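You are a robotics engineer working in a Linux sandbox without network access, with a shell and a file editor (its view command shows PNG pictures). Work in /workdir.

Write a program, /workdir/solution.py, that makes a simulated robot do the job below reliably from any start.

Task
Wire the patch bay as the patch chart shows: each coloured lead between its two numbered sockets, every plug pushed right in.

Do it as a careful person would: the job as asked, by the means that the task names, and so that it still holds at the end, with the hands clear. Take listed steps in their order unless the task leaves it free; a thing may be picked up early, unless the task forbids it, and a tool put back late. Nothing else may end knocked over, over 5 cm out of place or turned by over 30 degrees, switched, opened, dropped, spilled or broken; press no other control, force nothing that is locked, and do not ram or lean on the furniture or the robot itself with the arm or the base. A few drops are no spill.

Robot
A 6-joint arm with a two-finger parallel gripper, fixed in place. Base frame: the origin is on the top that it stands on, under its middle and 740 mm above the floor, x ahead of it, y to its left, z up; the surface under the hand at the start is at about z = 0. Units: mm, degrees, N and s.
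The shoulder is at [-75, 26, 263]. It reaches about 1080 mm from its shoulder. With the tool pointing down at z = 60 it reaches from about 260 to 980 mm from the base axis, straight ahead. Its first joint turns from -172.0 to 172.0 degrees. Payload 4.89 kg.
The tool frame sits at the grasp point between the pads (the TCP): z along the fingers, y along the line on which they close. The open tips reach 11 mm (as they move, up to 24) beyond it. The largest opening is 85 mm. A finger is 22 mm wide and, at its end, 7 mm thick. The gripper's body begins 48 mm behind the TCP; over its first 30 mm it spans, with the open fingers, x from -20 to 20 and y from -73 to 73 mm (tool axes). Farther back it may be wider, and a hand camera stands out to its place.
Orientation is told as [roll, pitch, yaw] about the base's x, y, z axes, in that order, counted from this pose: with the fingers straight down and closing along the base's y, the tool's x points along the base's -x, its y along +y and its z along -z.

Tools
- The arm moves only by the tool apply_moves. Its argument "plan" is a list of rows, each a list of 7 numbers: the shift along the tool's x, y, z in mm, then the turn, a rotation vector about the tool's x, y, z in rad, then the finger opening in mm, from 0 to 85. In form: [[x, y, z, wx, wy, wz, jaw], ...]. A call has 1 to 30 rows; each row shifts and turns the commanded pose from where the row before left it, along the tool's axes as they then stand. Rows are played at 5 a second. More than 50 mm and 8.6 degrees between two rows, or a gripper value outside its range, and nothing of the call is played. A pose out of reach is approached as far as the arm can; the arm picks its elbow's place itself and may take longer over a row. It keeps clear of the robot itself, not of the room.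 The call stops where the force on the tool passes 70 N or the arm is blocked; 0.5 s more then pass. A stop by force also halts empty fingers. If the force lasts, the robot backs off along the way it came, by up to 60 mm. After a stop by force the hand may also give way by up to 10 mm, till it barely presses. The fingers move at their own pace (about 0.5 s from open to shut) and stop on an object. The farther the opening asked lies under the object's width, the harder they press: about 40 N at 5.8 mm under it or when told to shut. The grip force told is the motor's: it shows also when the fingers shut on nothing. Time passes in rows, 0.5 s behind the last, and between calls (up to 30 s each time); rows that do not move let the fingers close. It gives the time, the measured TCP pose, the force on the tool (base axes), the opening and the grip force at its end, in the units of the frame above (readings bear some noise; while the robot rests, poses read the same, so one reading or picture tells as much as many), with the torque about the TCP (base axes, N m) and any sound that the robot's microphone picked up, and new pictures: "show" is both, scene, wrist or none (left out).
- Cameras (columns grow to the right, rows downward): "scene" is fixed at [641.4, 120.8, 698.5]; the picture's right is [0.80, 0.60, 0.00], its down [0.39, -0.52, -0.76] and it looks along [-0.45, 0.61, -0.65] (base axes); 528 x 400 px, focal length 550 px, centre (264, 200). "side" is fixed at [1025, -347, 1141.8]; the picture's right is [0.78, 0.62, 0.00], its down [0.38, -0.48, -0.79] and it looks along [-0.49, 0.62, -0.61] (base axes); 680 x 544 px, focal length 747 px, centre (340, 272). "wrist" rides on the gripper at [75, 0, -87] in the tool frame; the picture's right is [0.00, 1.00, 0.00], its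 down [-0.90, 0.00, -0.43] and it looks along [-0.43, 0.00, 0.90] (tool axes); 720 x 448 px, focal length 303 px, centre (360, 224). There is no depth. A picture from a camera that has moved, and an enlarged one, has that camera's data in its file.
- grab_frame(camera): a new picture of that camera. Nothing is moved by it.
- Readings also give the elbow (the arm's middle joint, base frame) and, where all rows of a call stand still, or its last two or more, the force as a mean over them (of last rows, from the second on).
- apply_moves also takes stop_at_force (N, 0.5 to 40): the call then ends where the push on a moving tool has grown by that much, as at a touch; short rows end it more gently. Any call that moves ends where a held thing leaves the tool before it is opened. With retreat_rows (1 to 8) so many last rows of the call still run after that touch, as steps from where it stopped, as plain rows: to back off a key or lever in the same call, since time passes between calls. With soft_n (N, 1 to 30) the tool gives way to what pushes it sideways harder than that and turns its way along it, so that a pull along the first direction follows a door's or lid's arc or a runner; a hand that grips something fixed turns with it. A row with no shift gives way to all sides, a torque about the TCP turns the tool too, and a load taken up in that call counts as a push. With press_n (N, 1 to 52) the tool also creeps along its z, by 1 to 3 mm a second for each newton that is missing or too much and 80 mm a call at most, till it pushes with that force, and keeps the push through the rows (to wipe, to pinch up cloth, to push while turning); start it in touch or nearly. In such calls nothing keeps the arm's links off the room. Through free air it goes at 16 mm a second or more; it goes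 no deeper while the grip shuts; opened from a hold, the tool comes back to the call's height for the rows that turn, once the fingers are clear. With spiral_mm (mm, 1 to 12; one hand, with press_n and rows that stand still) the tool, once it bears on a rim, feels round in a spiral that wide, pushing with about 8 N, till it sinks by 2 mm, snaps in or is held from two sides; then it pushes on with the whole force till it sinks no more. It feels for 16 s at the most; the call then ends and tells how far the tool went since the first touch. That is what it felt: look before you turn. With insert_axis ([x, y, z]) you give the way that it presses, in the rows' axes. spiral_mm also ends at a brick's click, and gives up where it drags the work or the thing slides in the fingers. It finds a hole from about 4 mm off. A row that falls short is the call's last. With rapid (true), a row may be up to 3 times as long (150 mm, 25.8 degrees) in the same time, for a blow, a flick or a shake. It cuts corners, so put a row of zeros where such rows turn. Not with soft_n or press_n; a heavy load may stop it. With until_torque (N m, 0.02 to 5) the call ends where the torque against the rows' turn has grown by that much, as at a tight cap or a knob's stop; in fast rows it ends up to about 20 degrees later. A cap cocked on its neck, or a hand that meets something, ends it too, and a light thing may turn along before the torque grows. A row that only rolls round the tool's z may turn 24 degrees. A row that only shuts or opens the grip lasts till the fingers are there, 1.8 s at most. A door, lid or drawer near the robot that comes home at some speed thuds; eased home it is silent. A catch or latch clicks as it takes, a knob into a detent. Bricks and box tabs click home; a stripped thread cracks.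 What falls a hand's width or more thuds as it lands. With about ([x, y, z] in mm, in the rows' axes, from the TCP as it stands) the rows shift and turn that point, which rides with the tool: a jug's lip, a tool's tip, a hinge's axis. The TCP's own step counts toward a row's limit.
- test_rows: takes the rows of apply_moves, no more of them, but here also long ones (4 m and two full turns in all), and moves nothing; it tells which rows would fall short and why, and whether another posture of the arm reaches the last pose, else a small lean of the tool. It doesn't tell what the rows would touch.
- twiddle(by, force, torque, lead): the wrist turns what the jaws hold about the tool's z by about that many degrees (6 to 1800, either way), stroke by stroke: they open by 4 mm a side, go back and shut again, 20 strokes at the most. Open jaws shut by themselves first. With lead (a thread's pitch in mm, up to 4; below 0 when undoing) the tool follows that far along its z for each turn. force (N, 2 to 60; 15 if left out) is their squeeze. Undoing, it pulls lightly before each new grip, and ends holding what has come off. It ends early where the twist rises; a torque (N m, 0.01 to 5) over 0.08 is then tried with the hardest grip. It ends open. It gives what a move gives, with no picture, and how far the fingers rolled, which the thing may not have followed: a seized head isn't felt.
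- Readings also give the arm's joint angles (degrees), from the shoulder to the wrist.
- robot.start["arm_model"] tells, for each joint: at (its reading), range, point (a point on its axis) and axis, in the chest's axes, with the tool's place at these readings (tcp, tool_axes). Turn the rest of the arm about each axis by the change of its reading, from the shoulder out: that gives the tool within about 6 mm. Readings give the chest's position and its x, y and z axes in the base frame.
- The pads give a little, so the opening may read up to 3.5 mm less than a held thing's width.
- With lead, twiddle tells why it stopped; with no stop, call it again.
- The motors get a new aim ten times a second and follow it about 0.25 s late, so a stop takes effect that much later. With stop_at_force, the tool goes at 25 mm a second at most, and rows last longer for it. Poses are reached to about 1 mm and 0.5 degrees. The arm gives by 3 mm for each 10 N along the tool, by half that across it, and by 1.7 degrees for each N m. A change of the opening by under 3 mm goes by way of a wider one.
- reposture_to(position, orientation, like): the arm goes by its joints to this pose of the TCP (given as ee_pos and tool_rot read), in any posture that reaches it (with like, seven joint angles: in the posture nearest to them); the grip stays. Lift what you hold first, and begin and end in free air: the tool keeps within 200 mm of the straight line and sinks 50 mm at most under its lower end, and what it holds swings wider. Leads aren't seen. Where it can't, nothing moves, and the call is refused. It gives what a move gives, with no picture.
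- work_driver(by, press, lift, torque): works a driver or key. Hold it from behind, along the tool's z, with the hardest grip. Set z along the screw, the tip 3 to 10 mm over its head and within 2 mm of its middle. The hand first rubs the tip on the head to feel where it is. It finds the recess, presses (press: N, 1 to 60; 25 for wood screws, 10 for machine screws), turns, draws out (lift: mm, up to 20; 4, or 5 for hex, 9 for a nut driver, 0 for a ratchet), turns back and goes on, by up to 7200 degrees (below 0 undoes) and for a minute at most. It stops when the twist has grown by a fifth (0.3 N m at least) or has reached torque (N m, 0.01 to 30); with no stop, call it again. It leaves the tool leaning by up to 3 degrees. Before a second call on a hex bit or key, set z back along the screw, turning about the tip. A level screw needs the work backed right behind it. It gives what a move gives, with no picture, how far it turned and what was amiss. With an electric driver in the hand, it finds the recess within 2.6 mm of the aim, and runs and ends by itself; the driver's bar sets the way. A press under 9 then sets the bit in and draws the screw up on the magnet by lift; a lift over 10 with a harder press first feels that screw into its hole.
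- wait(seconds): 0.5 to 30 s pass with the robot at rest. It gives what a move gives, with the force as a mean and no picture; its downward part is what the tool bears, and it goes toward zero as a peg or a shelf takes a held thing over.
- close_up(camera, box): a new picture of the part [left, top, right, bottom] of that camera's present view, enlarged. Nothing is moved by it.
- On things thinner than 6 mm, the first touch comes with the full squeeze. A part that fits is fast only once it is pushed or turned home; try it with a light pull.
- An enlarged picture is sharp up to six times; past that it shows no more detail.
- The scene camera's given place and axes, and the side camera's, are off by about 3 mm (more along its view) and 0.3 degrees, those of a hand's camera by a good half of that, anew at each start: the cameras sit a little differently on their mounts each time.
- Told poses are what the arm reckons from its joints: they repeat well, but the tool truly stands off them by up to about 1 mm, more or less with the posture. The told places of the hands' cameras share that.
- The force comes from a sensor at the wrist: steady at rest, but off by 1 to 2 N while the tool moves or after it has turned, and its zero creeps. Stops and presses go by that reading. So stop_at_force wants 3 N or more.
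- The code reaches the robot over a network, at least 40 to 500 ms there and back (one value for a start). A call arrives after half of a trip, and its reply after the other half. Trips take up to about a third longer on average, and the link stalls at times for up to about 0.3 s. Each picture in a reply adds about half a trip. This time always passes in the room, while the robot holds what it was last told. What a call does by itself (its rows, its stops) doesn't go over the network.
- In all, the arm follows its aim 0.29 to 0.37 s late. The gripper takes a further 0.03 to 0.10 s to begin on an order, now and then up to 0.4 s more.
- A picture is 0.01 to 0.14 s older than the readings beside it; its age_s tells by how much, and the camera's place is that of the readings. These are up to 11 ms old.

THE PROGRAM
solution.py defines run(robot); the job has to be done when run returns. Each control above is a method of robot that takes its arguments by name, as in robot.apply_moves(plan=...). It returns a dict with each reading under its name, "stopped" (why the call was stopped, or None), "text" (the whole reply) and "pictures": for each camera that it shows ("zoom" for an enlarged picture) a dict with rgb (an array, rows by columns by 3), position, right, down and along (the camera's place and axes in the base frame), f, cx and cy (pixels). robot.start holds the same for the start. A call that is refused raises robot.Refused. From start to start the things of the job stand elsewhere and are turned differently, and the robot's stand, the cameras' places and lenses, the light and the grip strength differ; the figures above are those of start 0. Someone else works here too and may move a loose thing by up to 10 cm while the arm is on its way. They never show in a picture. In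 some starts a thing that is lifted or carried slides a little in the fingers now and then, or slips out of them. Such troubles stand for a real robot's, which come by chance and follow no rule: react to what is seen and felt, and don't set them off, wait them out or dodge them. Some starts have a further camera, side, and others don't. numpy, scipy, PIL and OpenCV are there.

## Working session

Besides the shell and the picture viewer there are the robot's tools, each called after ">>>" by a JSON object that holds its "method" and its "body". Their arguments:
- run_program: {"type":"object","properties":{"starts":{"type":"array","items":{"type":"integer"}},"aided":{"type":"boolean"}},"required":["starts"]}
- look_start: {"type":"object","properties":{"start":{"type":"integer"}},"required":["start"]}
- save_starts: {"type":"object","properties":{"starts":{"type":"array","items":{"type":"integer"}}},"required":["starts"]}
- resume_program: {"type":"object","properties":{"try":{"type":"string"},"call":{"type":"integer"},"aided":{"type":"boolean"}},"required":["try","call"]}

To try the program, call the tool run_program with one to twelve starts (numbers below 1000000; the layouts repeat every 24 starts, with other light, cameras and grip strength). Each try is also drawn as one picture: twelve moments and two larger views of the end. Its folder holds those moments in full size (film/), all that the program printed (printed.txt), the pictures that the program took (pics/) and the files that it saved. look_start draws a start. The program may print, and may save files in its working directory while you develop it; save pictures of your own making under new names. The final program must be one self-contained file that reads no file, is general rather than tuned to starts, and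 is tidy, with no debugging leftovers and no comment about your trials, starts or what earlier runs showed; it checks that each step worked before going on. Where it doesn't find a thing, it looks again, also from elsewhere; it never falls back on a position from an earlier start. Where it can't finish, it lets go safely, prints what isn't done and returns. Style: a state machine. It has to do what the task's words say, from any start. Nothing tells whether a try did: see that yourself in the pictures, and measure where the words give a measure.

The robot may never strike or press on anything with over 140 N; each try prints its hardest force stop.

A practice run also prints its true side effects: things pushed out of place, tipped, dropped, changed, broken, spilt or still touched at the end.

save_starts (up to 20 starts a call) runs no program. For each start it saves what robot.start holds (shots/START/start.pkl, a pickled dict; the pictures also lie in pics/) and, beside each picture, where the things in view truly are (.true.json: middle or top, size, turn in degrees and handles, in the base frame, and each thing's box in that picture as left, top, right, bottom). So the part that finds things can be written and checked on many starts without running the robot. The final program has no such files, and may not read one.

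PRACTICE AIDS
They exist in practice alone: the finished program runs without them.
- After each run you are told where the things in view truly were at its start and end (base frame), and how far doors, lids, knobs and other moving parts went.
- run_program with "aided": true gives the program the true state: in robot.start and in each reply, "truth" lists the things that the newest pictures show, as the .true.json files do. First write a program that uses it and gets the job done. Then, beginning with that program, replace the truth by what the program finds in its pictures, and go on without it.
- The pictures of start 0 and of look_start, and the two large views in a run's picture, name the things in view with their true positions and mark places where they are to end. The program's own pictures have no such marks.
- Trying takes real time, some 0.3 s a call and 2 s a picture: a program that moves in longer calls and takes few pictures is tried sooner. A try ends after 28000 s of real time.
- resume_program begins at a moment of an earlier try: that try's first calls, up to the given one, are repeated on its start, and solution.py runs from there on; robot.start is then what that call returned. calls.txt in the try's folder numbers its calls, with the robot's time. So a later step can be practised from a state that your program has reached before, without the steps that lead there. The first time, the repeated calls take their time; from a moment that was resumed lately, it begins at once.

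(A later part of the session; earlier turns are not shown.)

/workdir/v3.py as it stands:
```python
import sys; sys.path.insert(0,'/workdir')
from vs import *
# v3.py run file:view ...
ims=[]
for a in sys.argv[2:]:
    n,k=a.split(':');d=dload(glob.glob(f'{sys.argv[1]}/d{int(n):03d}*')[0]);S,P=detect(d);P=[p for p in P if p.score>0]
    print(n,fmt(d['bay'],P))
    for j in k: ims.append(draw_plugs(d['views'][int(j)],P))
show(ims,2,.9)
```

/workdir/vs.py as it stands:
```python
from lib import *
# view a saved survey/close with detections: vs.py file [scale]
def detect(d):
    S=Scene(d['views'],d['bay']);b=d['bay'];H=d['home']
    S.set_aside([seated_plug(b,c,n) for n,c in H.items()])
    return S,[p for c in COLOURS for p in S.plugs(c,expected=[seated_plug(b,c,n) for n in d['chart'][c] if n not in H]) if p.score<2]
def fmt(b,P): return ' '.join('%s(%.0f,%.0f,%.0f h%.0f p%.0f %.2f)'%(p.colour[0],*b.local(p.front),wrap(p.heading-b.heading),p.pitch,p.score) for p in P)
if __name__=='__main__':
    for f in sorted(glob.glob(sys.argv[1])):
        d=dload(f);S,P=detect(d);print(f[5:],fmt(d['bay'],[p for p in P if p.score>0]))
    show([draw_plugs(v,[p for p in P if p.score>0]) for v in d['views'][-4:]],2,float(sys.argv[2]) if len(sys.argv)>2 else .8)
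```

View /workdir/tmp/a.png

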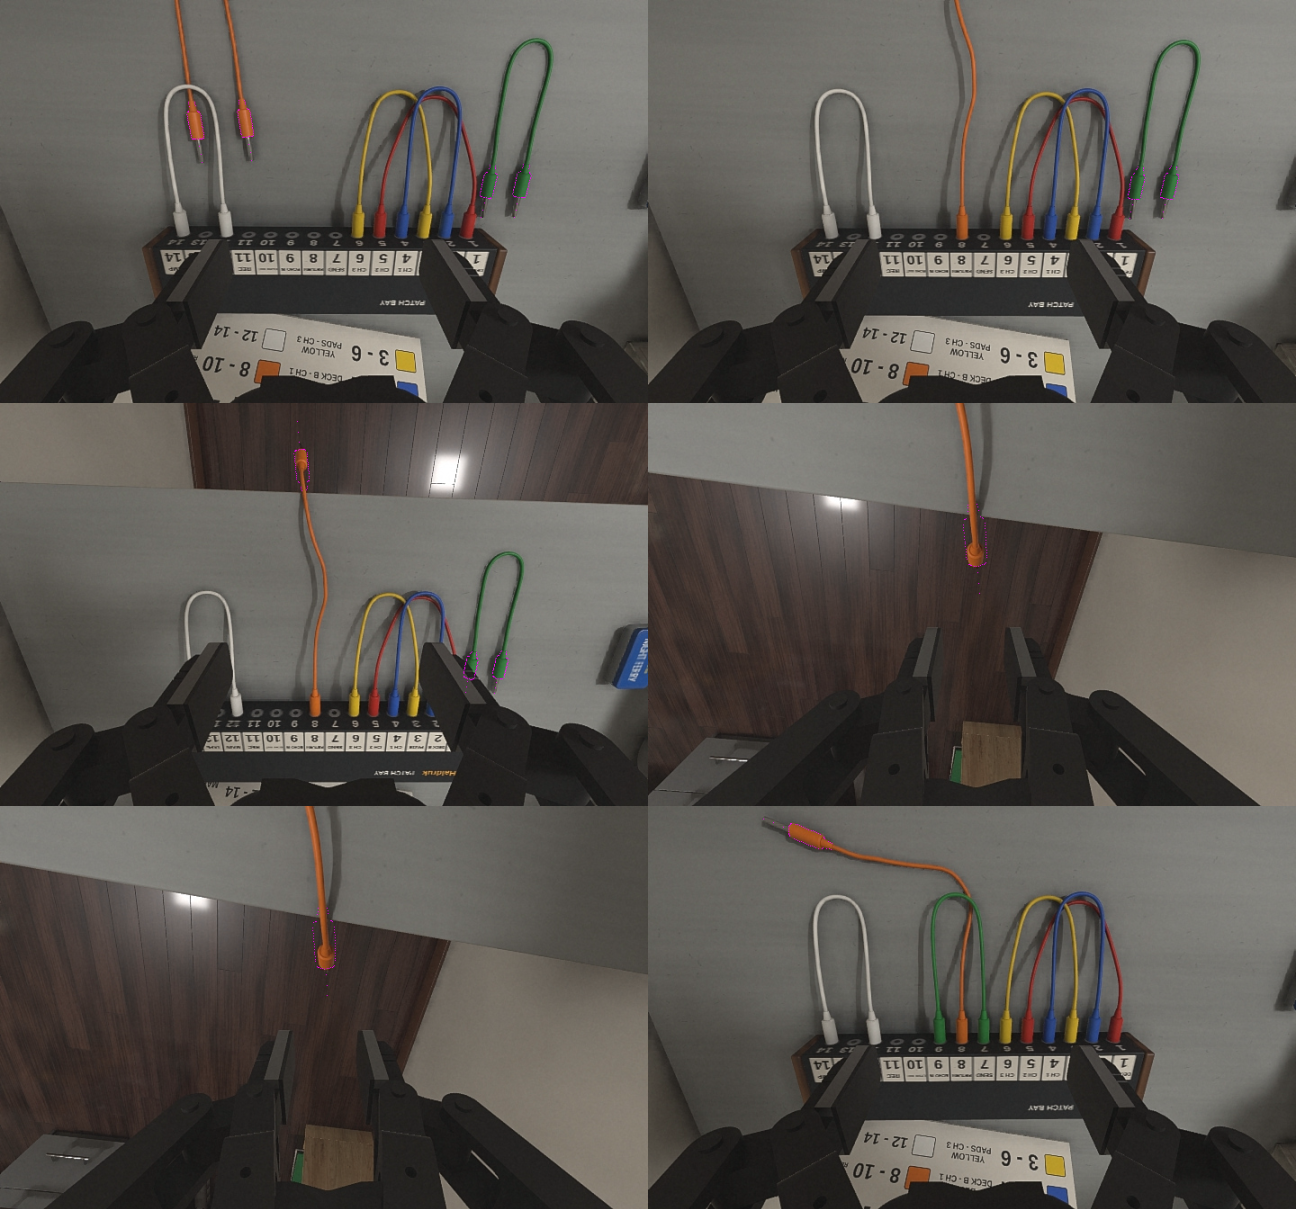

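```bash
cd /workdir && python3 v3.py runs/018_start21 48:1 66:02 67:12 70:2; sed -n '/call=443/,/call=475/p;/call=637/,/call=657/p' runs/018_start21/log.txt | grep -vE 'saved|^[A-Z_]* t=|track' | cut -c1-180
```

```text
48 r(-186,112,6 h1 p-1 0.67) r(-199,109,6 h-8 p-0 0.62) b(276,-56,6 h-39 p-0 0.80) b(316,-36,6 h-35 p-3 0.74)
66 b(272,-48,6 h-34 p-1 0.78) b(316,-36,6 h-35 p-2 0.75)
67 b(316,-36,7 h-34 p-1 1.00) b(272,-48,7 h-34 p-0 0.96)
70 b(316,-36,7 h-34 p-1 1.00) b(279,-61,6 h-25 p-6 0.60)
  plan r0.2 b1.4
  errand ('r(-198,109 h-8 0.62)', 1, None, 'T4>(-47,208 h-92)')
  plug r(-198,109 h-8 0.75)
  grasp 0.0 0 cost 10.17 open 30.0 [-25.   -0.   20.8   0. ] 3874 
  plan b1.4 r3.2
  errand ('b(276,-56 h-39)', 2, None, 'T4>(-19,208 h-92)')
  plug b(276,-55 h-38)
  grasp 3.0 0 cost 0.1 open 25.0 [-14.5   0.   18.3  -3. ] 7480 
  down short 0.36 None [-0.3  0.6 -0.1]
  width 14.4

   r(-185,112 h1 0.65) r(-198,109 h-7 0.62) o8:0.0 o10:-0.0 y3:0.0 y6:0.0 g7:-0.0 g9:-0.0 b(273,-49 h-34) b(317,-36 h-35 0.74) w12:-0.0 w14:-0.0 
  plan r3.0 b1.2
  errand ('r(-185,112 h1 0.65)', 5, None, 'T1>(-198,94 h49)')
  plug r(-184,112 h-0)
  plan b5.7
  errand ('b(273,-48 h-34)', 2, None, 'T4>(-19,208 h-92)')
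  plug b(273,-47 h-35)
  grasp 3.0 0 cost 23.62 open 30.0 [-17.5   0.   21.7  -3. ] 11326 
  down short 0.04 None [-0.9 -0.4 -0.3]
  width 14.4

   r1:-0.0 r5:-0.0 o8:0.0 o10:0.0 y3:-0.0 y6:-0.0 g7:-0.0 g9:0.0 b(306,-26 h-25) b(271,-32 h-29) w12:0.0 w14:0.0 
```

View /workdir/tmp/a.png

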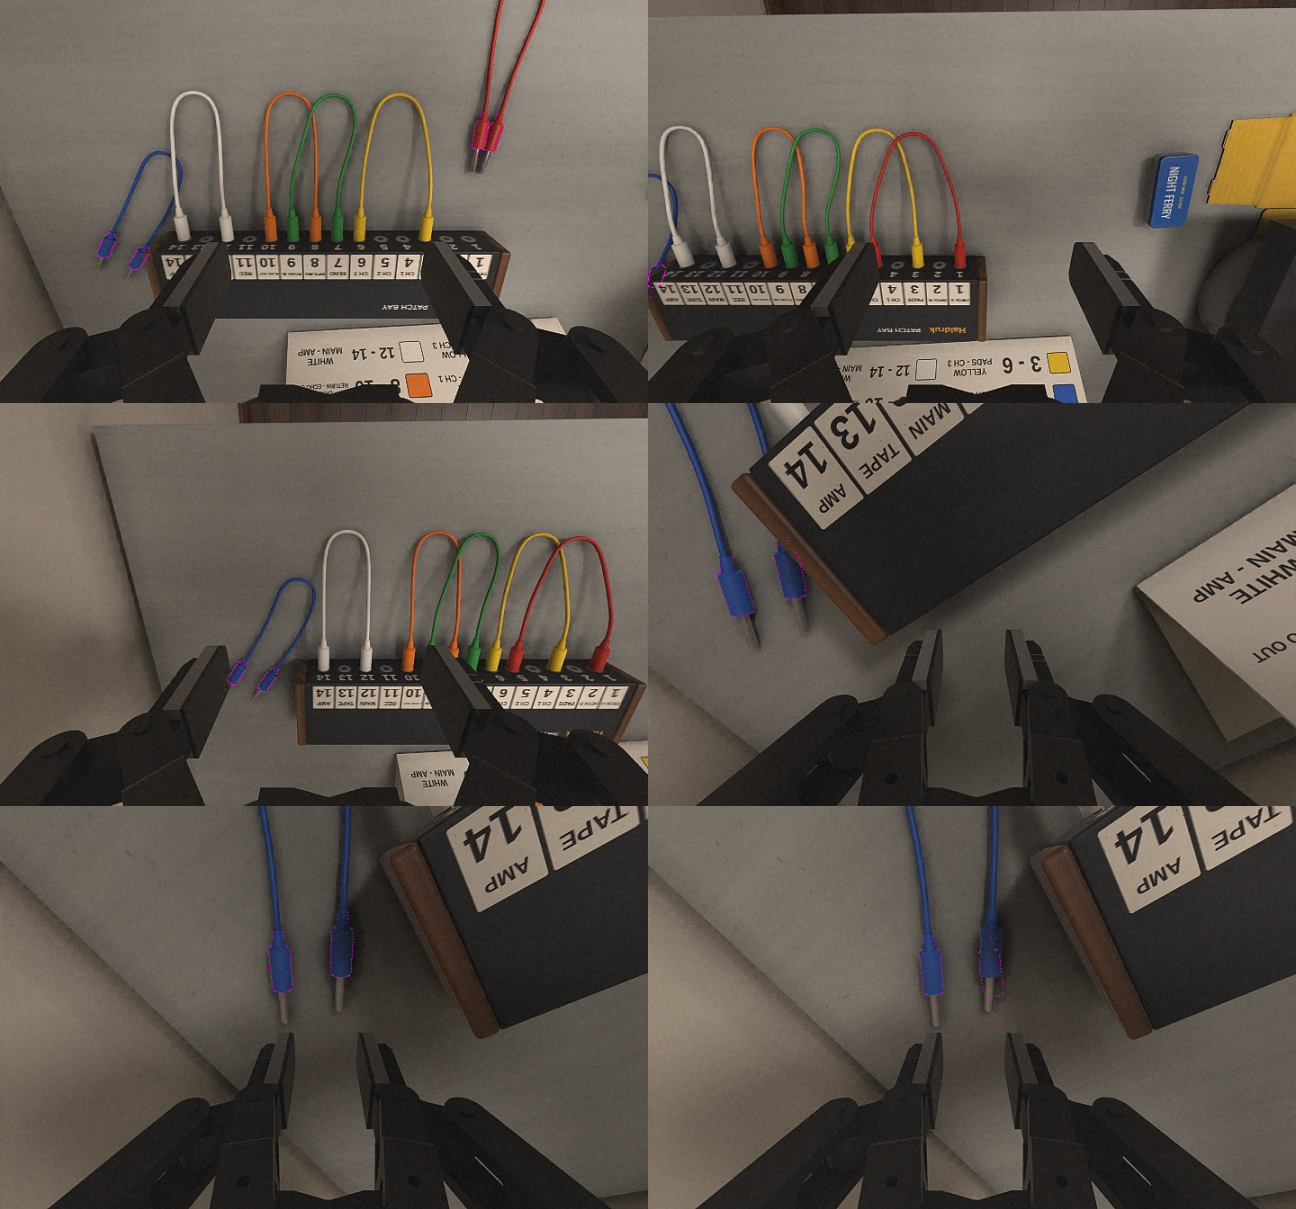

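```bash
cd /workdir && cat build.sh && wc -l parts/* && cat parts/10_head.py parts/15_arm.py
```

```text
#!/bin/bash
cd /workdir
if [ "$1" = dev ]; then cat parts/*.py devhook.py > solution.py; else cat parts/*.py | grep -v '#DEV' > solution.py; fi
python3 -c "import ast;ast.parse(open('solution.py').read());import solution" && wc -l solution.py
  107 parts/10_head.py
  174 parts/15_arm.py
  104 parts/20_view.py
  146 parts/30_bay.py
   74 parts/40_chart.py
  272 parts/50_plugs.py
   80 parts/60_held.py
  273 parts/70_plan.py
  420 parts/80_job.py
 1650 total
"""Wire a patch bay as its chart shows.

The program is a state machine (class Job). It finds the bay, calibrates the hand camera
on it, reads the chart, and then moves one plug at a time: survey, look closely, grip,
carry, gauge, insert. What to do next is always decided from a fresh survey.
Units are mm, degrees and N, in the base frame unless a name says otherwise.
"""
import itertools
from collections import Counter
from dataclasses import dataclass, replace
from functools import cached_property, lru_cache

import cv2
import numpy as np
from scipy.spatial.distance import cdist
from scipy.spatial.transform import Rotation

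COLOURS = ("red", "orange", "yellow", "green", "blue", "white")
HUES = {"red": (-25, 10), "orange": (12, 34), "yellow": (36, 66), "green": (85, 165), "blue": (195, 250)}

# The bay, in its own frame: s along the sockets, d out of the face, z up from the table.
SOCKETS, PITCH, SOCKET_Z = 14, 28.0, 30.0
RING_RADIUS, HOLE_RADIUS = 8.5, 3.75
BAY_HALF_LENGTH, BAY_DEPTH, BAY_TOP = 216.0, 100.0, 62.0
LABEL_HALF_WIDTH, LABEL_BACK, LABEL_FRONT = 13.0, -37.8, -3.8
BAND_MARGIN = 0.15  # on the chart: the dark band beyond its outer cells, in cell widths

# A plug, along its axis from the front of its body; the pin is on the positive side.
PIN_LENGTH, PIN_RIM, PIN_RADIUS = 30.0, 28.8, 3.2
BODY_LENGTH, BODY_RADIUS = 30.0, 7.25
SHOULDER_END, BOOT_END = -31.5, -42.0
CABLE_LENGTH, CABLE_RADIUS = 285.0, 2.0
# Where the fingers may take it: how far behind the body's front, and its radius there.
BODY_HOLDS = tuple((back, BODY_RADIUS) for back in (14.5, 17.5, 21.0, 25.0))
ANY_HOLDS = (*BODY_HOLDS, (-16.0, PIN_RADIUS), (2.0, BODY_RADIUS), (33.0, BODY_RADIUS), (45.0, 4.3), (60.0, 4.3), (75.0, 4.3))

# Heights of the TCP: clear of the bay, for a survey, and with a whole lead hanging free.
CARRY_Z, SURVEY_Z, HANG_Z = 105.0, 250.0, 410.0
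HANGING_OFFSET = (12.0, 78.0)  # the free plug of a hanging lead: aside of the TCP, and behind it
WORK_HALF_LENGTH = 265.0  # leads are set down no farther than this from the bay's middle
SHORTEST_SPAN = 152.0  # from shoulder to wrist, with the arm folded as far as it goes
BACKWARD_LEAN = 11.0  # of the upper arm at most, so that the elbow meets nothing behind the robot
TOUCH_HEIGHT = 11.0  # the pin feels for the face this far above its socket
RELEASE_OPENING = 18.5  # the fingers still fit between two neighbouring plugs
HELD_BOX = [215, 208, 505, 388]  # the part of the hand camera's view that shows a held plug
SURE = 0.55  # score above which a plug found in the pictures is beyond doubt
HARD = 3.5  # planning cost above which a plug is rather shifted to a better place first

UP = np.array([0.0, 0.0, 1.0])


class GiveUp(Exception):
    """The job cannot go on; the message says why."""


# ---------------------------------------------------------------- geometry

def unit(v):
    return v / np.maximum(np.linalg.norm(v, axis=-1, keepdims=True), 1e-9)


def wrap(angle):
    return (angle + 180.0) % 360.0 - 180.0


def direction(heading, pitch=0.0):
    h, p = np.radians(heading), np.radians(pitch)
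    return np.array([np.cos(h) * np.cos(p), np.sin(h) * np.cos(p), np.sin(p)])


def heading_of(v):
    return float(np.degrees(np.arctan2(v[1], v[0])))


def tool_axes(heading, pitch=0.0, roll=0.0):
    """Tool axes (columns) with the fingers down and the tool's -x along direction(heading, pitch)."""
    turn = Rotation.from_euler("xyz", [roll, -pitch, heading], degrees=True)
    return turn.as_matrix() @ np.diag([-1.0, 1.0, -1.0])


def lattice(*axes):
    return np.stack(np.meshgrid(*axes, indexing="ij"), -1)


def count_near(places, point, radius=12.0):
    return sum(np.linalg.norm(place - point) < radius for place in places)


def peak_offset(before, at, after):
    """Place of a parabola's peak through three samples, from the middle one."""
    return np.clip((before - after) / np.minimum(2 * (before - 2 * at + after), -1e-9), -0.5, 0.5)


def robust_fit(misses, x, prior, spread, tolerance):
    """The x that makes misses(x) small, heeding little those far over tolerance; x stays near prior."""
    stiffness = 1 / np.asarray(spread, float) ** 2
    for _ in range(2):
        miss = misses(x)
        slopes = np.stack([(misses(x + nudge) - miss) / 1e-3 for nudge in 1e-3 * np.eye(len(x))], 1)
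        step = np.zeros(len(x))
        for leniency in (8, 4, 2, 1, 1, 1):
            weighted = slopes.T / (1 + ((miss + slopes @ step) / (leniency * tolerance)) ** 2)
            step = -np.linalg.solve(weighted @ slopes + np.diag(stiffness), weighted @ miss + stiffness * (x - prior))
        x = x + step
    return x


# ---------------------------------------------------------------- the arm

@dataclass
class Pose:
    position: np.ndarray
    heading: float
    pitch: float = 0.0
    roll: float = 0.0

    @cached_property
    def axes(self):
        return tool_axes(self.heading, self.pitch, self.roll)

    def moved(self, shift):
        return Pose(self.position + shift, self.heading, self.pitch, self.roll)

    def at_height(self, z):
        return self.moved(UP * (z - self.position[2]))

    def leaned(self, toward, angle):
        """The pose with the fingers tipped toward a level direction."""
        tip = Rotation.from_rotvec(angle * np.cross(toward, UP), degrees=True)
        roll, pitch, heading = (tip * Rotation.from_matrix(self.axes * [-1, 1, -1])).as_euler("xyz", degrees=True)
        return Pose(self.position, heading, -pitch, roll)

    def world(self, points):
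        return self.position + points @ self.axes.T

    def local(self, points):
        return (points - self.position) @ self.axes


def tip_depth(opening):
    """How far the fingertips reach beyond the TCP."""
    return float(np.sqrt(57.15 ** 2 - (opening / 2 - 5) ** 2) - 33.15)


def hand_blocks(opening):
    """The gripper as convex blocks of eight corners each, in the tool frame."""
    tip, pad = tip_depth(opening), opening / 2
    # Each block runs between two sections: (z, half width in x, inner y, outer y).
    sections = [((tip, 11, pad, pad + 7.5), (tip - 38, 11, pad, pad + 7.5)),
                ((tip - 6.5, 8, pad, pad + 12.5), (tip - 39, 8, pad, pad + 14)),
                ((tip - 39, 13.5, pad, pad + 15), (tip - 46, 13.5, pad, pad + 31)),
                ((tip - 42, 20, pad, pad + 14), (-82, 20, 5, 22)),
                ((tip - 46, 13.5, pad, pad + 31), (-86, 13.5, 5, 73)),
                ((-48, 20, 0, 38), (-78, 20, 0, 38)),
                ((-78, 38, 0, 42), (-200, 42, 0, 42))]
    return [np.array([[[(x, side * y, z) for y in (inner, outer)] for x in (-half, half)]
                      for z, half, inner, outer in block], float)
            for block in sections for side in (-1, 1)]


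@lru_cache(None)
def hand_points(opening):
    """Points all over the gripper, in the tool frame."""
    shares = [np.c_[1 - part, part] for part in (np.linspace(0, 1, count) for count in (8, 3, 3))]
    return np.concatenate([np.einsum("ai,bj,ck,ijkx->abcx", *shares, block).reshape(-1, 3) for block in hand_blocks(opening)])


class Arm:
    """Moves to absolute poses, keeping track of the pose that the robot was last told."""

    def __init__(self, robot):
        self.robot = robot
        self.heard = ""
        self.note(robot.start)
        self.aim = self.pose
        self.jaw = min(85.0, self.width)
        model = robot.start["arm_model"]
        joints, axes, tcp = (np.array(model[key], float) for key in ("point", "axis", "tcp"))
        self.shoulder = joints[0] + robot.start["chest position"]
        self.side_offset = (tcp - joints[0]) @ axes[1]
        self.upper_arm, self.forearm = np.linalg.norm(np.cross(np.diff(joints[2:5], axis=0), axes[1]), axis=1)
        self.wrist_link = abs((tcp - joints[5]) @ axes[5])
        self.hand_length = (tcp - joints[5]) @ axes[6]

    def note(self, reply):
        roll, pitch, yaw = reply["tool_rot"]
        self.pose = Pose(np.array(reply["ee_pos"], float), yaw, -pitch, roll)
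        self.force = np.array(reply.get("mean force", reply["contact_force"]), float)
        self.width = float(reply["width"])
        self.wrist = float(reply["joint angles"][-1])
        self.stopped = reply["stopped"]
        self.heard += str(reply.get("heard") or "")

    def outward(self, position):
        """Level vector from the first joint's axis to a position."""
        return (position - self.shoulder) * [1, 1, 0]

    def swing(self, position):
        """The heading of the arm's plane, with the wrist at a position."""
        out = self.outward(position)
        return heading_of(out) - np.degrees(np.arcsin(np.clip(self.side_offset / np.linalg.norm(out), -1, 1)))

    def wrist_angle(self, pose):
        """The last joint's angle at a pose with the fingers about straight down."""
        return wrap(self.wrist + self.swing(pose.position) - self.swing(self.pose.position) - pose.heading + self.pose.heading)

    def span(self, pose):
        """From shoulder to wrist at a pose, in the arm's plane: ahead and up."""
        fingers = pose.axes[:, 2]
        wrist = pose.position - self.hand_length * fingers
        ahead = direction(self.swing(wrist))
        return np.array([ahead, UP]) @ (wrist - self.wrist_link * unit(np.cross(np.cross(ahead, UP), fingers)) - self.shoulder)

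    def slack(self, pose):
        """How much farther than for this pose the arm could stretch."""
        return self.upper_arm + self.forearm - np.linalg.norm(self.span(pose))

    def room(self, pose):
        """How much farther than for this pose the arm could draw in."""
        span, elbow = self.span(pose), self.upper_arm * direction(90 + BACKWARD_LEAN)[:2]
        return min(np.linalg.norm(span) - SHORTEST_SPAN, np.linalg.norm(span - elbow) - self.forearm)

    def rows(self, poses, step):
        """Rows through the poses, each turn going the way round that the last joint allows."""
        rows, last = [], self.aim
        for goal in poses:
            start = last
            short_way = wrap(goal.heading - start.heading)
            wrist_way = self.wrist_angle(start) - self.wrist_angle(goal)
            turn = np.array([short_way + 360 * round((wrist_way - short_way) / 360),
                             goal.pitch - start.pitch, goal.roll - start.roll])
            shift = goal.position - start.position
            count = int(max(np.linalg.norm(shift) / step, abs(turn).sum() / 8.3)) + 1
            for part in np.arange(1, count + 1) / count:
                here = Pose(start.position + part * shift, *(np.array([start.heading, start.pitch, start.roll]) + part * turn))
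                spin = Rotation.from_matrix(last.axes.T @ here.axes).as_rotvec()
                rows.append([float(v) for v in (*last.local(here.position), *spin, self.jaw)])
                last = here
        return rows

    def can_reach(self, pose):
        return self.slack(pose) > 9 and self.room(pose) > 0

    def within_reach(self, pose):
        """The pose, leaned and then shifted as far as the arm needs to get there."""
        out = direction(self.swing(pose.position))
        for tries in range(60):
            far, near = self.slack(pose) < 15, self.room(pose) < 8
            if not (far or near):
                break
            toward = out if far else -out
            pose = pose.leaned(toward, 2.5) if tries < (10 if far else 7) else pose.moved(-10 * toward)
        return pose

    def move(self, *poses, step=45.0, jaw=None, rest=0, touch=None):
        """Go through the poses, then stand for rest rows. Returns False if something stopped it."""
        if jaw is not None:
            self.jaw = float(jaw)
        rows = np.array(self.rows(poses, step) + [[0.0] * 6 + [self.jaw]] * rest)
        options, calls = {}, np.arange(len(rows)) * ((len(rows) + 29) // 30) // len(rows)
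        if touch:  # the force reading drifts while the tool turns, so one such call turns it only a little
            options = {"stop_at_force": touch}
            calls = calls + np.cumsum(np.linalg.norm(rows[:, 3:6], axis=1)) // np.radians(35)
        for chunk in np.split(rows, np.flatnonzero(np.diff(calls)) + 1):
            self.note(self.robot.apply_moves(plan=chunk.tolist(), **options))
            if self.stopped:
                self.aim = self.pose
                return False
        self.aim = poses[-1] if poses else self.aim
        return True

    def travel(self, *poses, **options):
        """A move that ends in free air, where the measured pose shows what the robot was told."""
        arrived = self.move(*poses, **options)
        self.aim = self.pose
        return arrived

    def grip(self, opening):
        self.move(jaw=opening, rest=1)
```

```bash
cd /workdir && cat parts/80_job.py
```

```text
# ---------------------------------------------------------------- the job

class Job:
    """The state machine. Each state is a method that returns the next state, or None at the end."""

    def __init__(self, robot):
        self.robot, self.arm = robot, Arm(robot)
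        self.mount = np.zeros(7)
        self.bay = self.chart = None
        self.plugs = {colour: [] for colour in COLOURS}
        self.home = {}  # socket: the colour of the plug that was pushed right into it
        self.failures, self.shifted = [], []  # places of plugs that could not be gripped, and that were shifted
        self.missed = []  # places of the TCP in grips that failed
        self.attempts = Counter()
        self.errand = self.scene = self.grasp = self.seat = self.backdrop = self.unloaded = None

    def run(self):
        state = self.find_bay
        try:
            while state:
                dstate(self, state)  #DEV
                state = state()
        except (GiveUp, self.robot.Refused) as reason:
            self.stand_down(reason)

    # -- helpers

    def attempt(self, what, limit):
        """Count one more try at something, and give up beyond the limit."""
        self.attempts[what] += 1
        if self.attempts[what] > limit:
            raise GiveUp(f"could not {what}")
        return self.attempts[what] - 1

    def over_bay(self, s, d, z, turn=0.0, pitch=0.0):
        return Pose(self.bay.world([s, d, z]), self.bay.heading + turn, pitch)

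    def picture(self, box=None):
        reply = self.robot.close_up(camera="wrist", box=box) if box else self.robot.grab_frame(camera="wrist")
        dtruth(reply)  #DEV
        return View(next(iter(reply["pictures"].values())), self.mount, self.arm.pose, self.arm.width)

    def look(self, pose, jaw=None):
        self.arm.travel(self.arm.within_reach(pose), jaw=jaw, rest=1)
        return self.picture()

    def rise(self, z, step=45.0):
        if self.arm.pose.position[2] < z - 5:
            self.arm.travel(self.arm.within_reach(self.arm.pose.at_height(z)), step=step)

    def seated(self):
        return [seated_plug(self.bay, colour, number) for number, colour in self.home.items()]

    def holding(self):
        return abs(self.arm.width - 2 * BODY_RADIUS) < 1.6

    def pose_for(self, tip):
        """The hand's pose that has the held plug level, square to the bay, with its tip at (s, d, z)."""
        pose = Pose(np.zeros(3), self.bay.heading, -self.seat[3])
        return pose.moved(self.bay.world(tip) - held_plug("", pose, self.seat).point(PIN_LENGTH))

    def tip(self):
        return self.bay.local(held_plug("", self.arm.pose, self.seat).point(PIN_LENGTH))

    def shortfall(self):
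        """How far short of home the held plug has to stop, for the hand to stay clear of the bay."""
        hand = self.pose_for([0, -PIN_LENGTH, SOCKET_Z]).world(hand_points(RELEASE_OPENING))
        return next(gap for gap in itertools.count() if self.bay.clearance(hand - gap * self.bay.inward).min() > 1)

    def let_go(self):
        arm = self.arm
        arm.grip(max(RELEASE_OPENING, arm.width + 4))
        self.seat = None
        arm.travel(arm.aim.moved(-45 * arm.aim.axes[:, 2]), step=15)
        self.rise(CARRY_Z)

    def carry(self, *poses, touch=None):
        """Take the held plug through the poses; False if it is lost or held back on the way."""
        poses = [self.arm.within_reach(pose) for pose in poses]
        return self.arm.travel(*poses, step=22, rest=2, touch=touch) and self.holding()

    def hang(self, touch=None):
        """Raise the held plug until its whole lead hangs free."""
        s = np.clip(self.bay.local(self.arm.pose.position)[0], -BAY_HALF_LENGTH, BAY_HALF_LENGTH)
        return self.carry(self.over_bay(s, 90, HANG_Z), touch=touch)

    def lower(self, throw, frame, side):
        """Lower a hanging lead so that its free plug is laid down on top of whatever lies there."""
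        above, *route = throw.poses(frame, side)
        return self.carry(above) and self.carry(*route)

    def track_bay(self, views):
        """Follow a small shift of the bay; False if the views do not show it about where it was."""
        bay, _ = fit_bay(views, self.bay)
        found = confirmed(views, bay) > 0.5
        dlog('  track', confirmed(views, bay), self.bay.local(bay.origin), wrap(bay.heading - self.bay.heading))  #DEV
        if found:
            self.bay = bay
        return found

    def bay_viewpoints(self):
        """Poses to look for the bay from: where the fixed cameras suggest, then all over the table."""
        hints = []
        for camera in set(self.robot.start["pictures"]) - {"wrist"}:
            view = View(self.robot.grab_frame(camera=camera)["pictures"][camera])
            score, bay = search_bay(view, view.on_level(view.centre, BAY_TOP), 500, np.arange(0, 360, 4.0))
            turn = 180 * (bay.local(view.position)[1] < 0)
            hints.append((score, bay.world([0, -20, 0]), bay.heading + turn))
        for _, middle, heading in sorted(hints, key=lambda hint: -hint[0]):
            yield Pose(middle - 80 * direction(heading) + UP * HANG_Z, heading)
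        ahead = heading_of(self.arm.outward(self.arm.pose.position))
        for swing, reach in itertools.product((0, 25, 50, 25, 0, -25, -50), (450, 700)):
            yield Pose(self.arm.shoulder + reach * direction(ahead + swing), ahead + swing + 90).at_height(HANG_Z)

    # -- states: getting to know the place

    def find_bay(self):
        self.attempt("keep track of the bay", 8)
        self.rise(HANG_Z)
        known = [self.over_bay(0, 60, HANG_Z)] if self.bay else []
        for pose in itertools.chain(known, self.bay_viewpoints()):
            view = self.look(pose)
            score, bay = search_bay(view, view.on_level(view.centre, BAY_TOP), 260, np.arange(0, 360, 4.0))
            bay, _ = fit_bay([view], bay)
            dlog('  bay', score, confirmed([view], bay), bay.origin, bay.heading)  #DEV
            if score > 0.6 and confirmed([view], bay) > 0.45:
                self.bay = bay
                return self.approach if self.seat is not None else self.survey if self.chart else self.calibrate
        raise GiveUp("the patch bay was not found")

    def calibrate(self):
        """Find how the hand camera sits on its mount, from views of the bay."""
        views = [self.picture()]
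        for place in ((0, 120, 130, 0, 40), (110, 70, 115, 25, 10), (0, 45, 110), (-110, 70, 115, -25, 10)):
            views.append(self.look(self.over_bay(*place)))
        bay, mount = fit_bay(views, self.bay, self.mount)
        dlog('  cal', mount, [confirmed([view], bay) for view in views]); dsave('cal', self, views)  #DEV
        if any(np.linalg.norm(fit_bay([view], bay)[0].origin - bay.origin) > 2 for view in views) or not self.track_bay(views[:1]):
            return self.find_bay
        self.bay, self.mount = bay, mount
        return self.read_chart

    def read_chart(self):
        """Read the chart from one place after another, until two readings agree."""
        readings = []
        for s, z, turn, pitch in ((0, 255, 0, 70), (-50, 235, 0, 74), (70, 255, 0, 74), (0, 290, 0, 62),
                                  (-130, 255, -20, 70), (140, 255, 20, 70), (0, 200, 0, 80)):
            self.rise(200)
            view = self.look(self.over_bay(s, 130, z, turn, pitch))
            reading = read_chart(view, self.bay)
            dlog('  chart', reading); dsave('chart', self, [view])  #DEV
            if reading and reading in readings:
                self.chart = reading
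                self.arm.travel(self.over_bay(s, 130, SURVEY_Z))
                return self.survey
            readings.append(reading)
        raise GiveUp("the patch chart could not be read")

    def survey(self):
        """Find all plugs, and check that those plugged in so far are still right in."""
        self.rise(CARRY_Z)
        views = []
        for places in (((-200, 140), (0, 100), (180, 140)), ((230, 20), (0, 220), (-260, 40))):
            if self.bay.local(self.arm.pose.position)[0] * places[0][0] < 0:
                places = places[::-1]
            views += [self.look(self.over_bay(s, d, SURVEY_Z, pitch=-5), jaw=85) for s, d in places]
            if not self.track_bay(views):
                return self.find_bay
            scene = Scene(views, self.bay)
            dlog(*['  !!! no longer home %d' % n for n, c in self.home.items() if not scene.still_seated(seated_plug(self.bay, c, n))])  #DEV
            self.home = {n: c for n, c in self.home.items() if scene.still_seated(seated_plug(self.bay, c, n))}
            scene.set_aside(self.seated())
            for colour in COLOURS:
                begun = [seated_plug(self.bay, colour, n) for n in self.chart[colour] if n not in self.home]
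                self.plugs[colour] = scene.plugs(colour, expected=begun)
            dsave('survey', self, views); dplugs(self)  #DEV
            if all(len(plugs) == 2 and plugs[1].score > SURE for plugs in self.plugs.values()):
                break
        return self.choose

    def choose(self):
        if len(self.home) == 2 * len(COLOURS):
            return self.finish
        self.attempt("finish in a reasonable number of moves", 45)
        self.attempt("dev limit", 34)  #DEV
        plan = Plan(self.arm, self.bay, self.chart, self.plugs, self.home, self.failures, self.shifted)
        self.errand = plan.next_errand()
        dlog('  plan', ' '.join('%s%.1f' % (e.plug.colour[0], c) for c, e in plan.steps))  #DEV
        derrand(self)  #DEV
        if self.errand is None:
            self.attempt("find the remaining plugs", 2)
            return self.survey
        self.attempts["line the plug up"] = 0
        return self.inspect

    # -- states: picking a plug up

    def inspect(self):
        """Look at the chosen plug closely, from three sides."""
        plug = self.errand.plug
        above = Pose(plug.middle, plug.heading).at_height(max(CARRY_Z, plug.middle[2] + 85))
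        sides = [above.world(np.array([-65.0, aside, 0.0])) for aside in (-60, 60)]
        limit = max(WORK_HALF_LENGTH - 10, abs(self.bay.local(plug.middle)[0]))
        excess = sum(s - np.clip(s, -limit, limit) for s in self.bay.local(np.array(sides))[:, 0])
        sides.sort(key=lambda place: np.linalg.norm(place - self.arm.pose.position))
        views = [self.look(Pose(place - excess * self.bay.axes[:, 0], plug.heading, -5), jaw=30) for place in sides]
        views.append(self.look(above.moved(22 * direction(plug.heading))))
        scene = Scene(views, self.bay)
        scene.set_aside(self.seated())
        found = [p for p in scene.plugs(plug.colour, plug.middle, [plug]) if np.linalg.norm(p.middle - plug.middle) < 14]
        dsave('close', self, views)  #DEV
        if not found or scene.pattern_score(plug.colour, found[0].front[None], found[0].axis[None], views[-1]) < 0.25:
            self.failures.append(plug.middle)
            return self.survey
        plug = found[0]
        dplug(self, plug)  #DEV
        if plug.middle[2] < BODY_RADIUS + 1.5 and abs(plug.pitch) < 4:
            plug = replace(plug, front=plug.front * [1, 1, 0] + UP * BODY_RADIUS, pitch=0.0)
        self.errand.plug, self.scene = plug, scene
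        return self.plan_grip

    def plan_grip(self):
        """Work out where the fingers can take the plug; a doubtful grip is put off while there are other ways."""
        def hindrance(pose, opening):
            return (in_the_way(pose.local(clutter), opening) + 20 * in_the_way(pose.local(rigid), opening)
                    + 2 * count_near(self.missed, pose.position, 8))

        plug = self.errand.plug
        clutter, cables = self.scene.clutter(plug)
        neighbours = [] if socket_of(self.bay, plug) else self.seated()
        rigid = np.concatenate([np.empty((0, 3)), *(solid for other in neighbours for solid in other.solids(margin=0.5)
                                                    if np.linalg.norm(other.middle - plug.middle) < 100)])
        self.grasp = best_grasp(self.arm, self.bay, plug, BODY_HOLDS if self.errand.socket else ANY_HOLDS, hindrance)
        dlog('  grasp', *((self.grasp.pose.pitch, self.grasp.pose.roll, 'cost', self.grasp.cost, 'open', self.grasp.opening, self.grasp.seat, len(clutter), 'ENC' * int(self.grasp.encloses(cables))) if self.grasp else ['none']))  #DEV
        if self.grasp:
            doubts = (self.grasp.cost > 2.5) + 2 * self.grasp.encloses(cables)
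            if self.errand.spot or socket_of(self.bay, plug) or count_near(self.failures, plug.middle) >= doubts:
                return self.take
        self.failures.append(plug.middle)
        return self.choose

    def take(self):
        arm, pose, errand = self.arm, self.grasp.pose, self.errand
        back = -pose.axes[:, 2]
        arm.travel(arm.within_reach(pose.moved(65 * back)), jaw=self.grasp.opening)
        arm.move(pose.moved(22 * back), step=15, rest=2)
        self.unloaded = arm.force
        arm.move(pose, step=2.5, touch=6)
        short = (arm.pose.position - pose.position) @ back
        dlog('  down short', short, arm.stopped, arm.force)  #DEV
        if self.grasp.seat[2] + short < tip_depth(2 * BODY_RADIUS) - 1:
            arm.grip(0)
            dlog('  width', arm.width)  #DEV
            if errand.spot and arm.width > 1.5:
                return self.shift
            if self.holding():
                self.seat = self.grasp.seat + [0, 0, short, 0]
                return self.push if socket_of(self.bay, errand.plug) == errand.socket else self.lift
        self.failures.append(errand.plug.middle)
        self.missed.append(pose.position)
        self.let_go()
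        return self.survey

    def shift(self):
        """Draw the plug out backward, and lay it where it will be easier to pick up."""
        arm, plug, spot = self.arm, self.errand.plug, self.errand.spot
        self.shifted.append(plug.middle)
        here, there = (Frame(*p.front[:2], p.heading) for p in (plug, spot))
        grip = here.local(arm.aim.position) + UP * (spot.middle[2] - plug.middle[2] + 0.5)
        end = Pose(there.world(grip), spot.heading, arm.aim.pitch, arm.aim.roll)
        drawn = arm.aim.moved(4 * UP - max(20, 75 - self.bay.clearance(plug.front)) * direction(plug.heading))
        height = drawn.position[2] + 16
        route = (drawn, drawn.at_height(height), end.at_height(height))
        arm.travel(*map(arm.within_reach, route), step=5, touch=8)
        arm.move(arm.pose.at_height(end.position[2]), step=2.5, touch=4)
        return self.release

    def lift(self):
        """Draw the pin out from under whatever lies on it, and lift the plug; a loose lead comes along whole."""
        arm, errand = self.arm, self.errand
        drawn = arm.aim.moved(-(PIN_LENGTH + 5) * direction(errand.plug.heading))
        if socket_of(self.bay, errand.plug):
            arm.move(drawn.moved(-10 * errand.plug.axis), step=4)
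        if not self.carry(drawn.moved(12 * UP), drawn.moved(40 * UP), touch=8):
            return self.release
        if not self.carry(drawn.at_height(CARRY_Z + 15)):
            return self.put_back
        if errand.throw:
            loops = [lead_path(self.plugs[c]) for c in set(self.home.values()) if self.plugs[c]]
            snagged = any(trapped(plug, loop) for plug in self.plugs[errand.plug.colour] for loop in loops)
            if not (self.hang(touch=8 if snagged else None) and self.lower(errand.throw, self.bay.before(errand.socket), errand.side)):
                return self.put_back
        return self.approach

    def put_back(self):
        """The plug is gone or sits badly: lay whatever is left in the fingers back where it came from."""
        dlog('  !!! put back', self.arm.width, self.arm.stopped)  #DEV
        arm, plug, place = self.arm, self.errand.plug, self.grasp.pose
        if arm.width > 2:
            self.rise(CARRY_Z)
            route = [place.at_height(CARRY_Z), place.moved(30 * UP)]
            if self.errand.throw and np.linalg.norm((arm.pose.position - place.position)[:2]) > 100:
                route[:0] = [arm.pose.at_height(HANG_Z), *THROWS[0].poses(Frame(*plug.front[:2], plug.heading), self.errand.side)]
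            arm.travel(*map(arm.within_reach, route), step=22)
            arm.move(place.moved(2 * UP), step=3, touch=4)
        return self.release

    # -- states: plugging in

    def approach(self):
        """Bring the pin before its socket, a little high, and measure how the plug sits in the fingers."""
        arm, s = self.arm, socket_s(self.errand.socket)
        self.attempts["line the plug up"] += 1
        if self.attempts["line the plug up"] > 4:
            return self.put_back
        self.rise(CARRY_Z)
        arm.travel(self.over_bay(s, 42, 122), step=25, rest=1)
        if not self.holding():
            return self.put_back
        self.backdrop = self.picture(HELD_BOX)
        before = self.pose_for([s, 16, SOCKET_Z + TOUCH_HEIGHT + 6])
        arm.travel(before.at_height(CARRY_Z - 10), step=25)
        if not arm.travel(before, step=5, touch=6):
            return self.find_bay if self.holding() else self.put_back
        view = self.picture(HELD_BOX)
        seat, found = gauge_seat(self.backdrop, view, self.errand.plug.colour, self.seat)
        dlog('  gauge', self.seat, seat, found); dsave('held', self, [self.backdrop, view])  #DEV
        if found < 0.5 or not self.holding():
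            return self.approach
        self.seat = seat
        return self.line_up if self.shortfall() < 10 and abs(seat[3]) < 22 else self.put_back

    def line_up(self):
        """Rest the pin on the face above the socket, where one picture shows just how the two lie."""
        arm, number = self.arm, self.errand.socket
        s, z = socket_s(number), SOCKET_Z + TOUCH_HEIGHT
        if arm.travel(self.pose_for([s, 5, z]), step=3, touch=4) and arm.move(self.pose_for([s, -7, z]), step=1, touch=4):
            arm.travel(self.pose_for([s, 14, z]), step=5)
            return self.find_bay
        view = self.picture(HELD_BOX)
        ring = find_ring(view, self.bay, number, self.bay.world(self.tip()))
        dlog('  touch', self.tip(), None if ring is None else self.bay.local(ring) - [s, 0, 30]); dsave('touch', self, [self.backdrop, view])  #DEV
        arm.travel(arm.pose.moved(-4 * self.bay.inward))
        if ring is None:
            arm.travel(arm.pose.moved(-10 * self.bay.inward))
            return self.find_bay
        self.bay = Bay(*(ring - s * self.bay.axes[:, 0])[:2], self.bay.heading)
        seat, found = gauge_seat(self.backdrop, view, self.errand.plug.colour, self.seat, touching=self.bay)
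        dlog('  gauge2', seat, found)  #DEV
        if found < 0.5 or abs(seat[3] - self.seat[3]) > 4:
            arm.travel(arm.pose.moved(-10 * self.bay.inward))
            return self.approach
        self.seat = seat
        return self.insert

    def insert(self):
        """Slide the pin halfway in, and ease off what pushes it sideways."""
        arm, s = self.arm, socket_s(self.errand.socket)
        for _ in range(3):
            arm.travel(self.pose_for([s, 3, SOCKET_Z]), step=6, rest=2)
            dlog('  before', self.tip() - [s, 0, 30])  #DEV
            if np.linalg.norm(self.tip()[::2] - [s, SOCKET_Z]) < 0.8:
                break
        self.unloaded = arm.force
        arm.move(self.pose_for([s, -13, SOCKET_Z]), step=1.5, touch=7, rest=2)
        sideways = (arm.force - self.unloaded) @ self.bay.axes
        dlog('  half', self.tip() - [s, 0, 30], sideways, arm.stopped)  #DEV
        if self.tip()[1] > -6:
            backed_off = arm.travel(arm.pose.moved((self.tip()[1] - 14) * self.bay.inward), step=4, touch=9)
            return self.approach if backed_off else self.release
        give = np.clip(sideways / [5.5, np.inf, 3.5] * (abs(sideways) > 2.5), -1.5, 1.5)
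        if give.any():
            arm.move(arm.aim.moved(self.bay.axes @ give))
        if self.shortfall():  # the plug sits askew in the fingers: it goes the last bit with a fresh grip
            arm.move(arm.aim.moved((self.tip()[1] + PIN_LENGTH - self.shortfall()) * self.bay.inward), step=2.5)
            arm.move(arm.pose)
            return self.release
        return self.push

    def push(self):
        """Push on, a little harder each time, until the plug snaps home; one that was right in already will not."""
        arm, plug, number = self.arm, self.errand.plug, self.errand.socket
        seated = self.pose_for([socket_s(number), -PIN_LENGTH, SOCKET_Z])
        home = arm.aim.moved(self.bay.inward * ((seated.position - arm.aim.position) @ self.bay.inward))
        arm.heard = ""
        was_in = socket_of(self.bay, plug) == number and self.bay.local(plug.front)[1] < 1.5
        for beyond in (3.0, 4.2, 5.5, 7.0):
            arm.move(home.moved(beyond * self.bay.inward), step=2.5, rest=2)
            dlog('  push', beyond, self.tip() - [socket_s(number), 0, 30], (arm.force - self.unloaded) @ self.bay.axes, arm.heard, arm.stopped)  #DEV
            if "snap" in arm.heard or "click" in arm.heard or was_in and beyond > 5:
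                self.home[number] = plug.colour
                break
        arm.move(arm.pose)
        return self.release

    def release(self):
        self.let_go()
        return self.survey

    # -- states: the end

    def finish(self):
        self.rise(SURVEY_Z)
        print("All leads are plugged in as the chart shows.")

    def stand_down(self, reason):
        """Put down what is held, clear the hand and say what is left."""
        try:
            if self.seat is not None:
                self.put_back()
                self.let_go()
            self.rise(SURVEY_Z)
        except self.robot.Refused:
            pass
        left = [f"{c} {n}" for c, numbers in (self.chart or {}).items() for n in numbers if n not in self.home]
        print(f"Stopped: {reason}. Not plugged in: {', '.join(left) or 'any lead'}.")


def run(robot):
    Job(robot).run()
```

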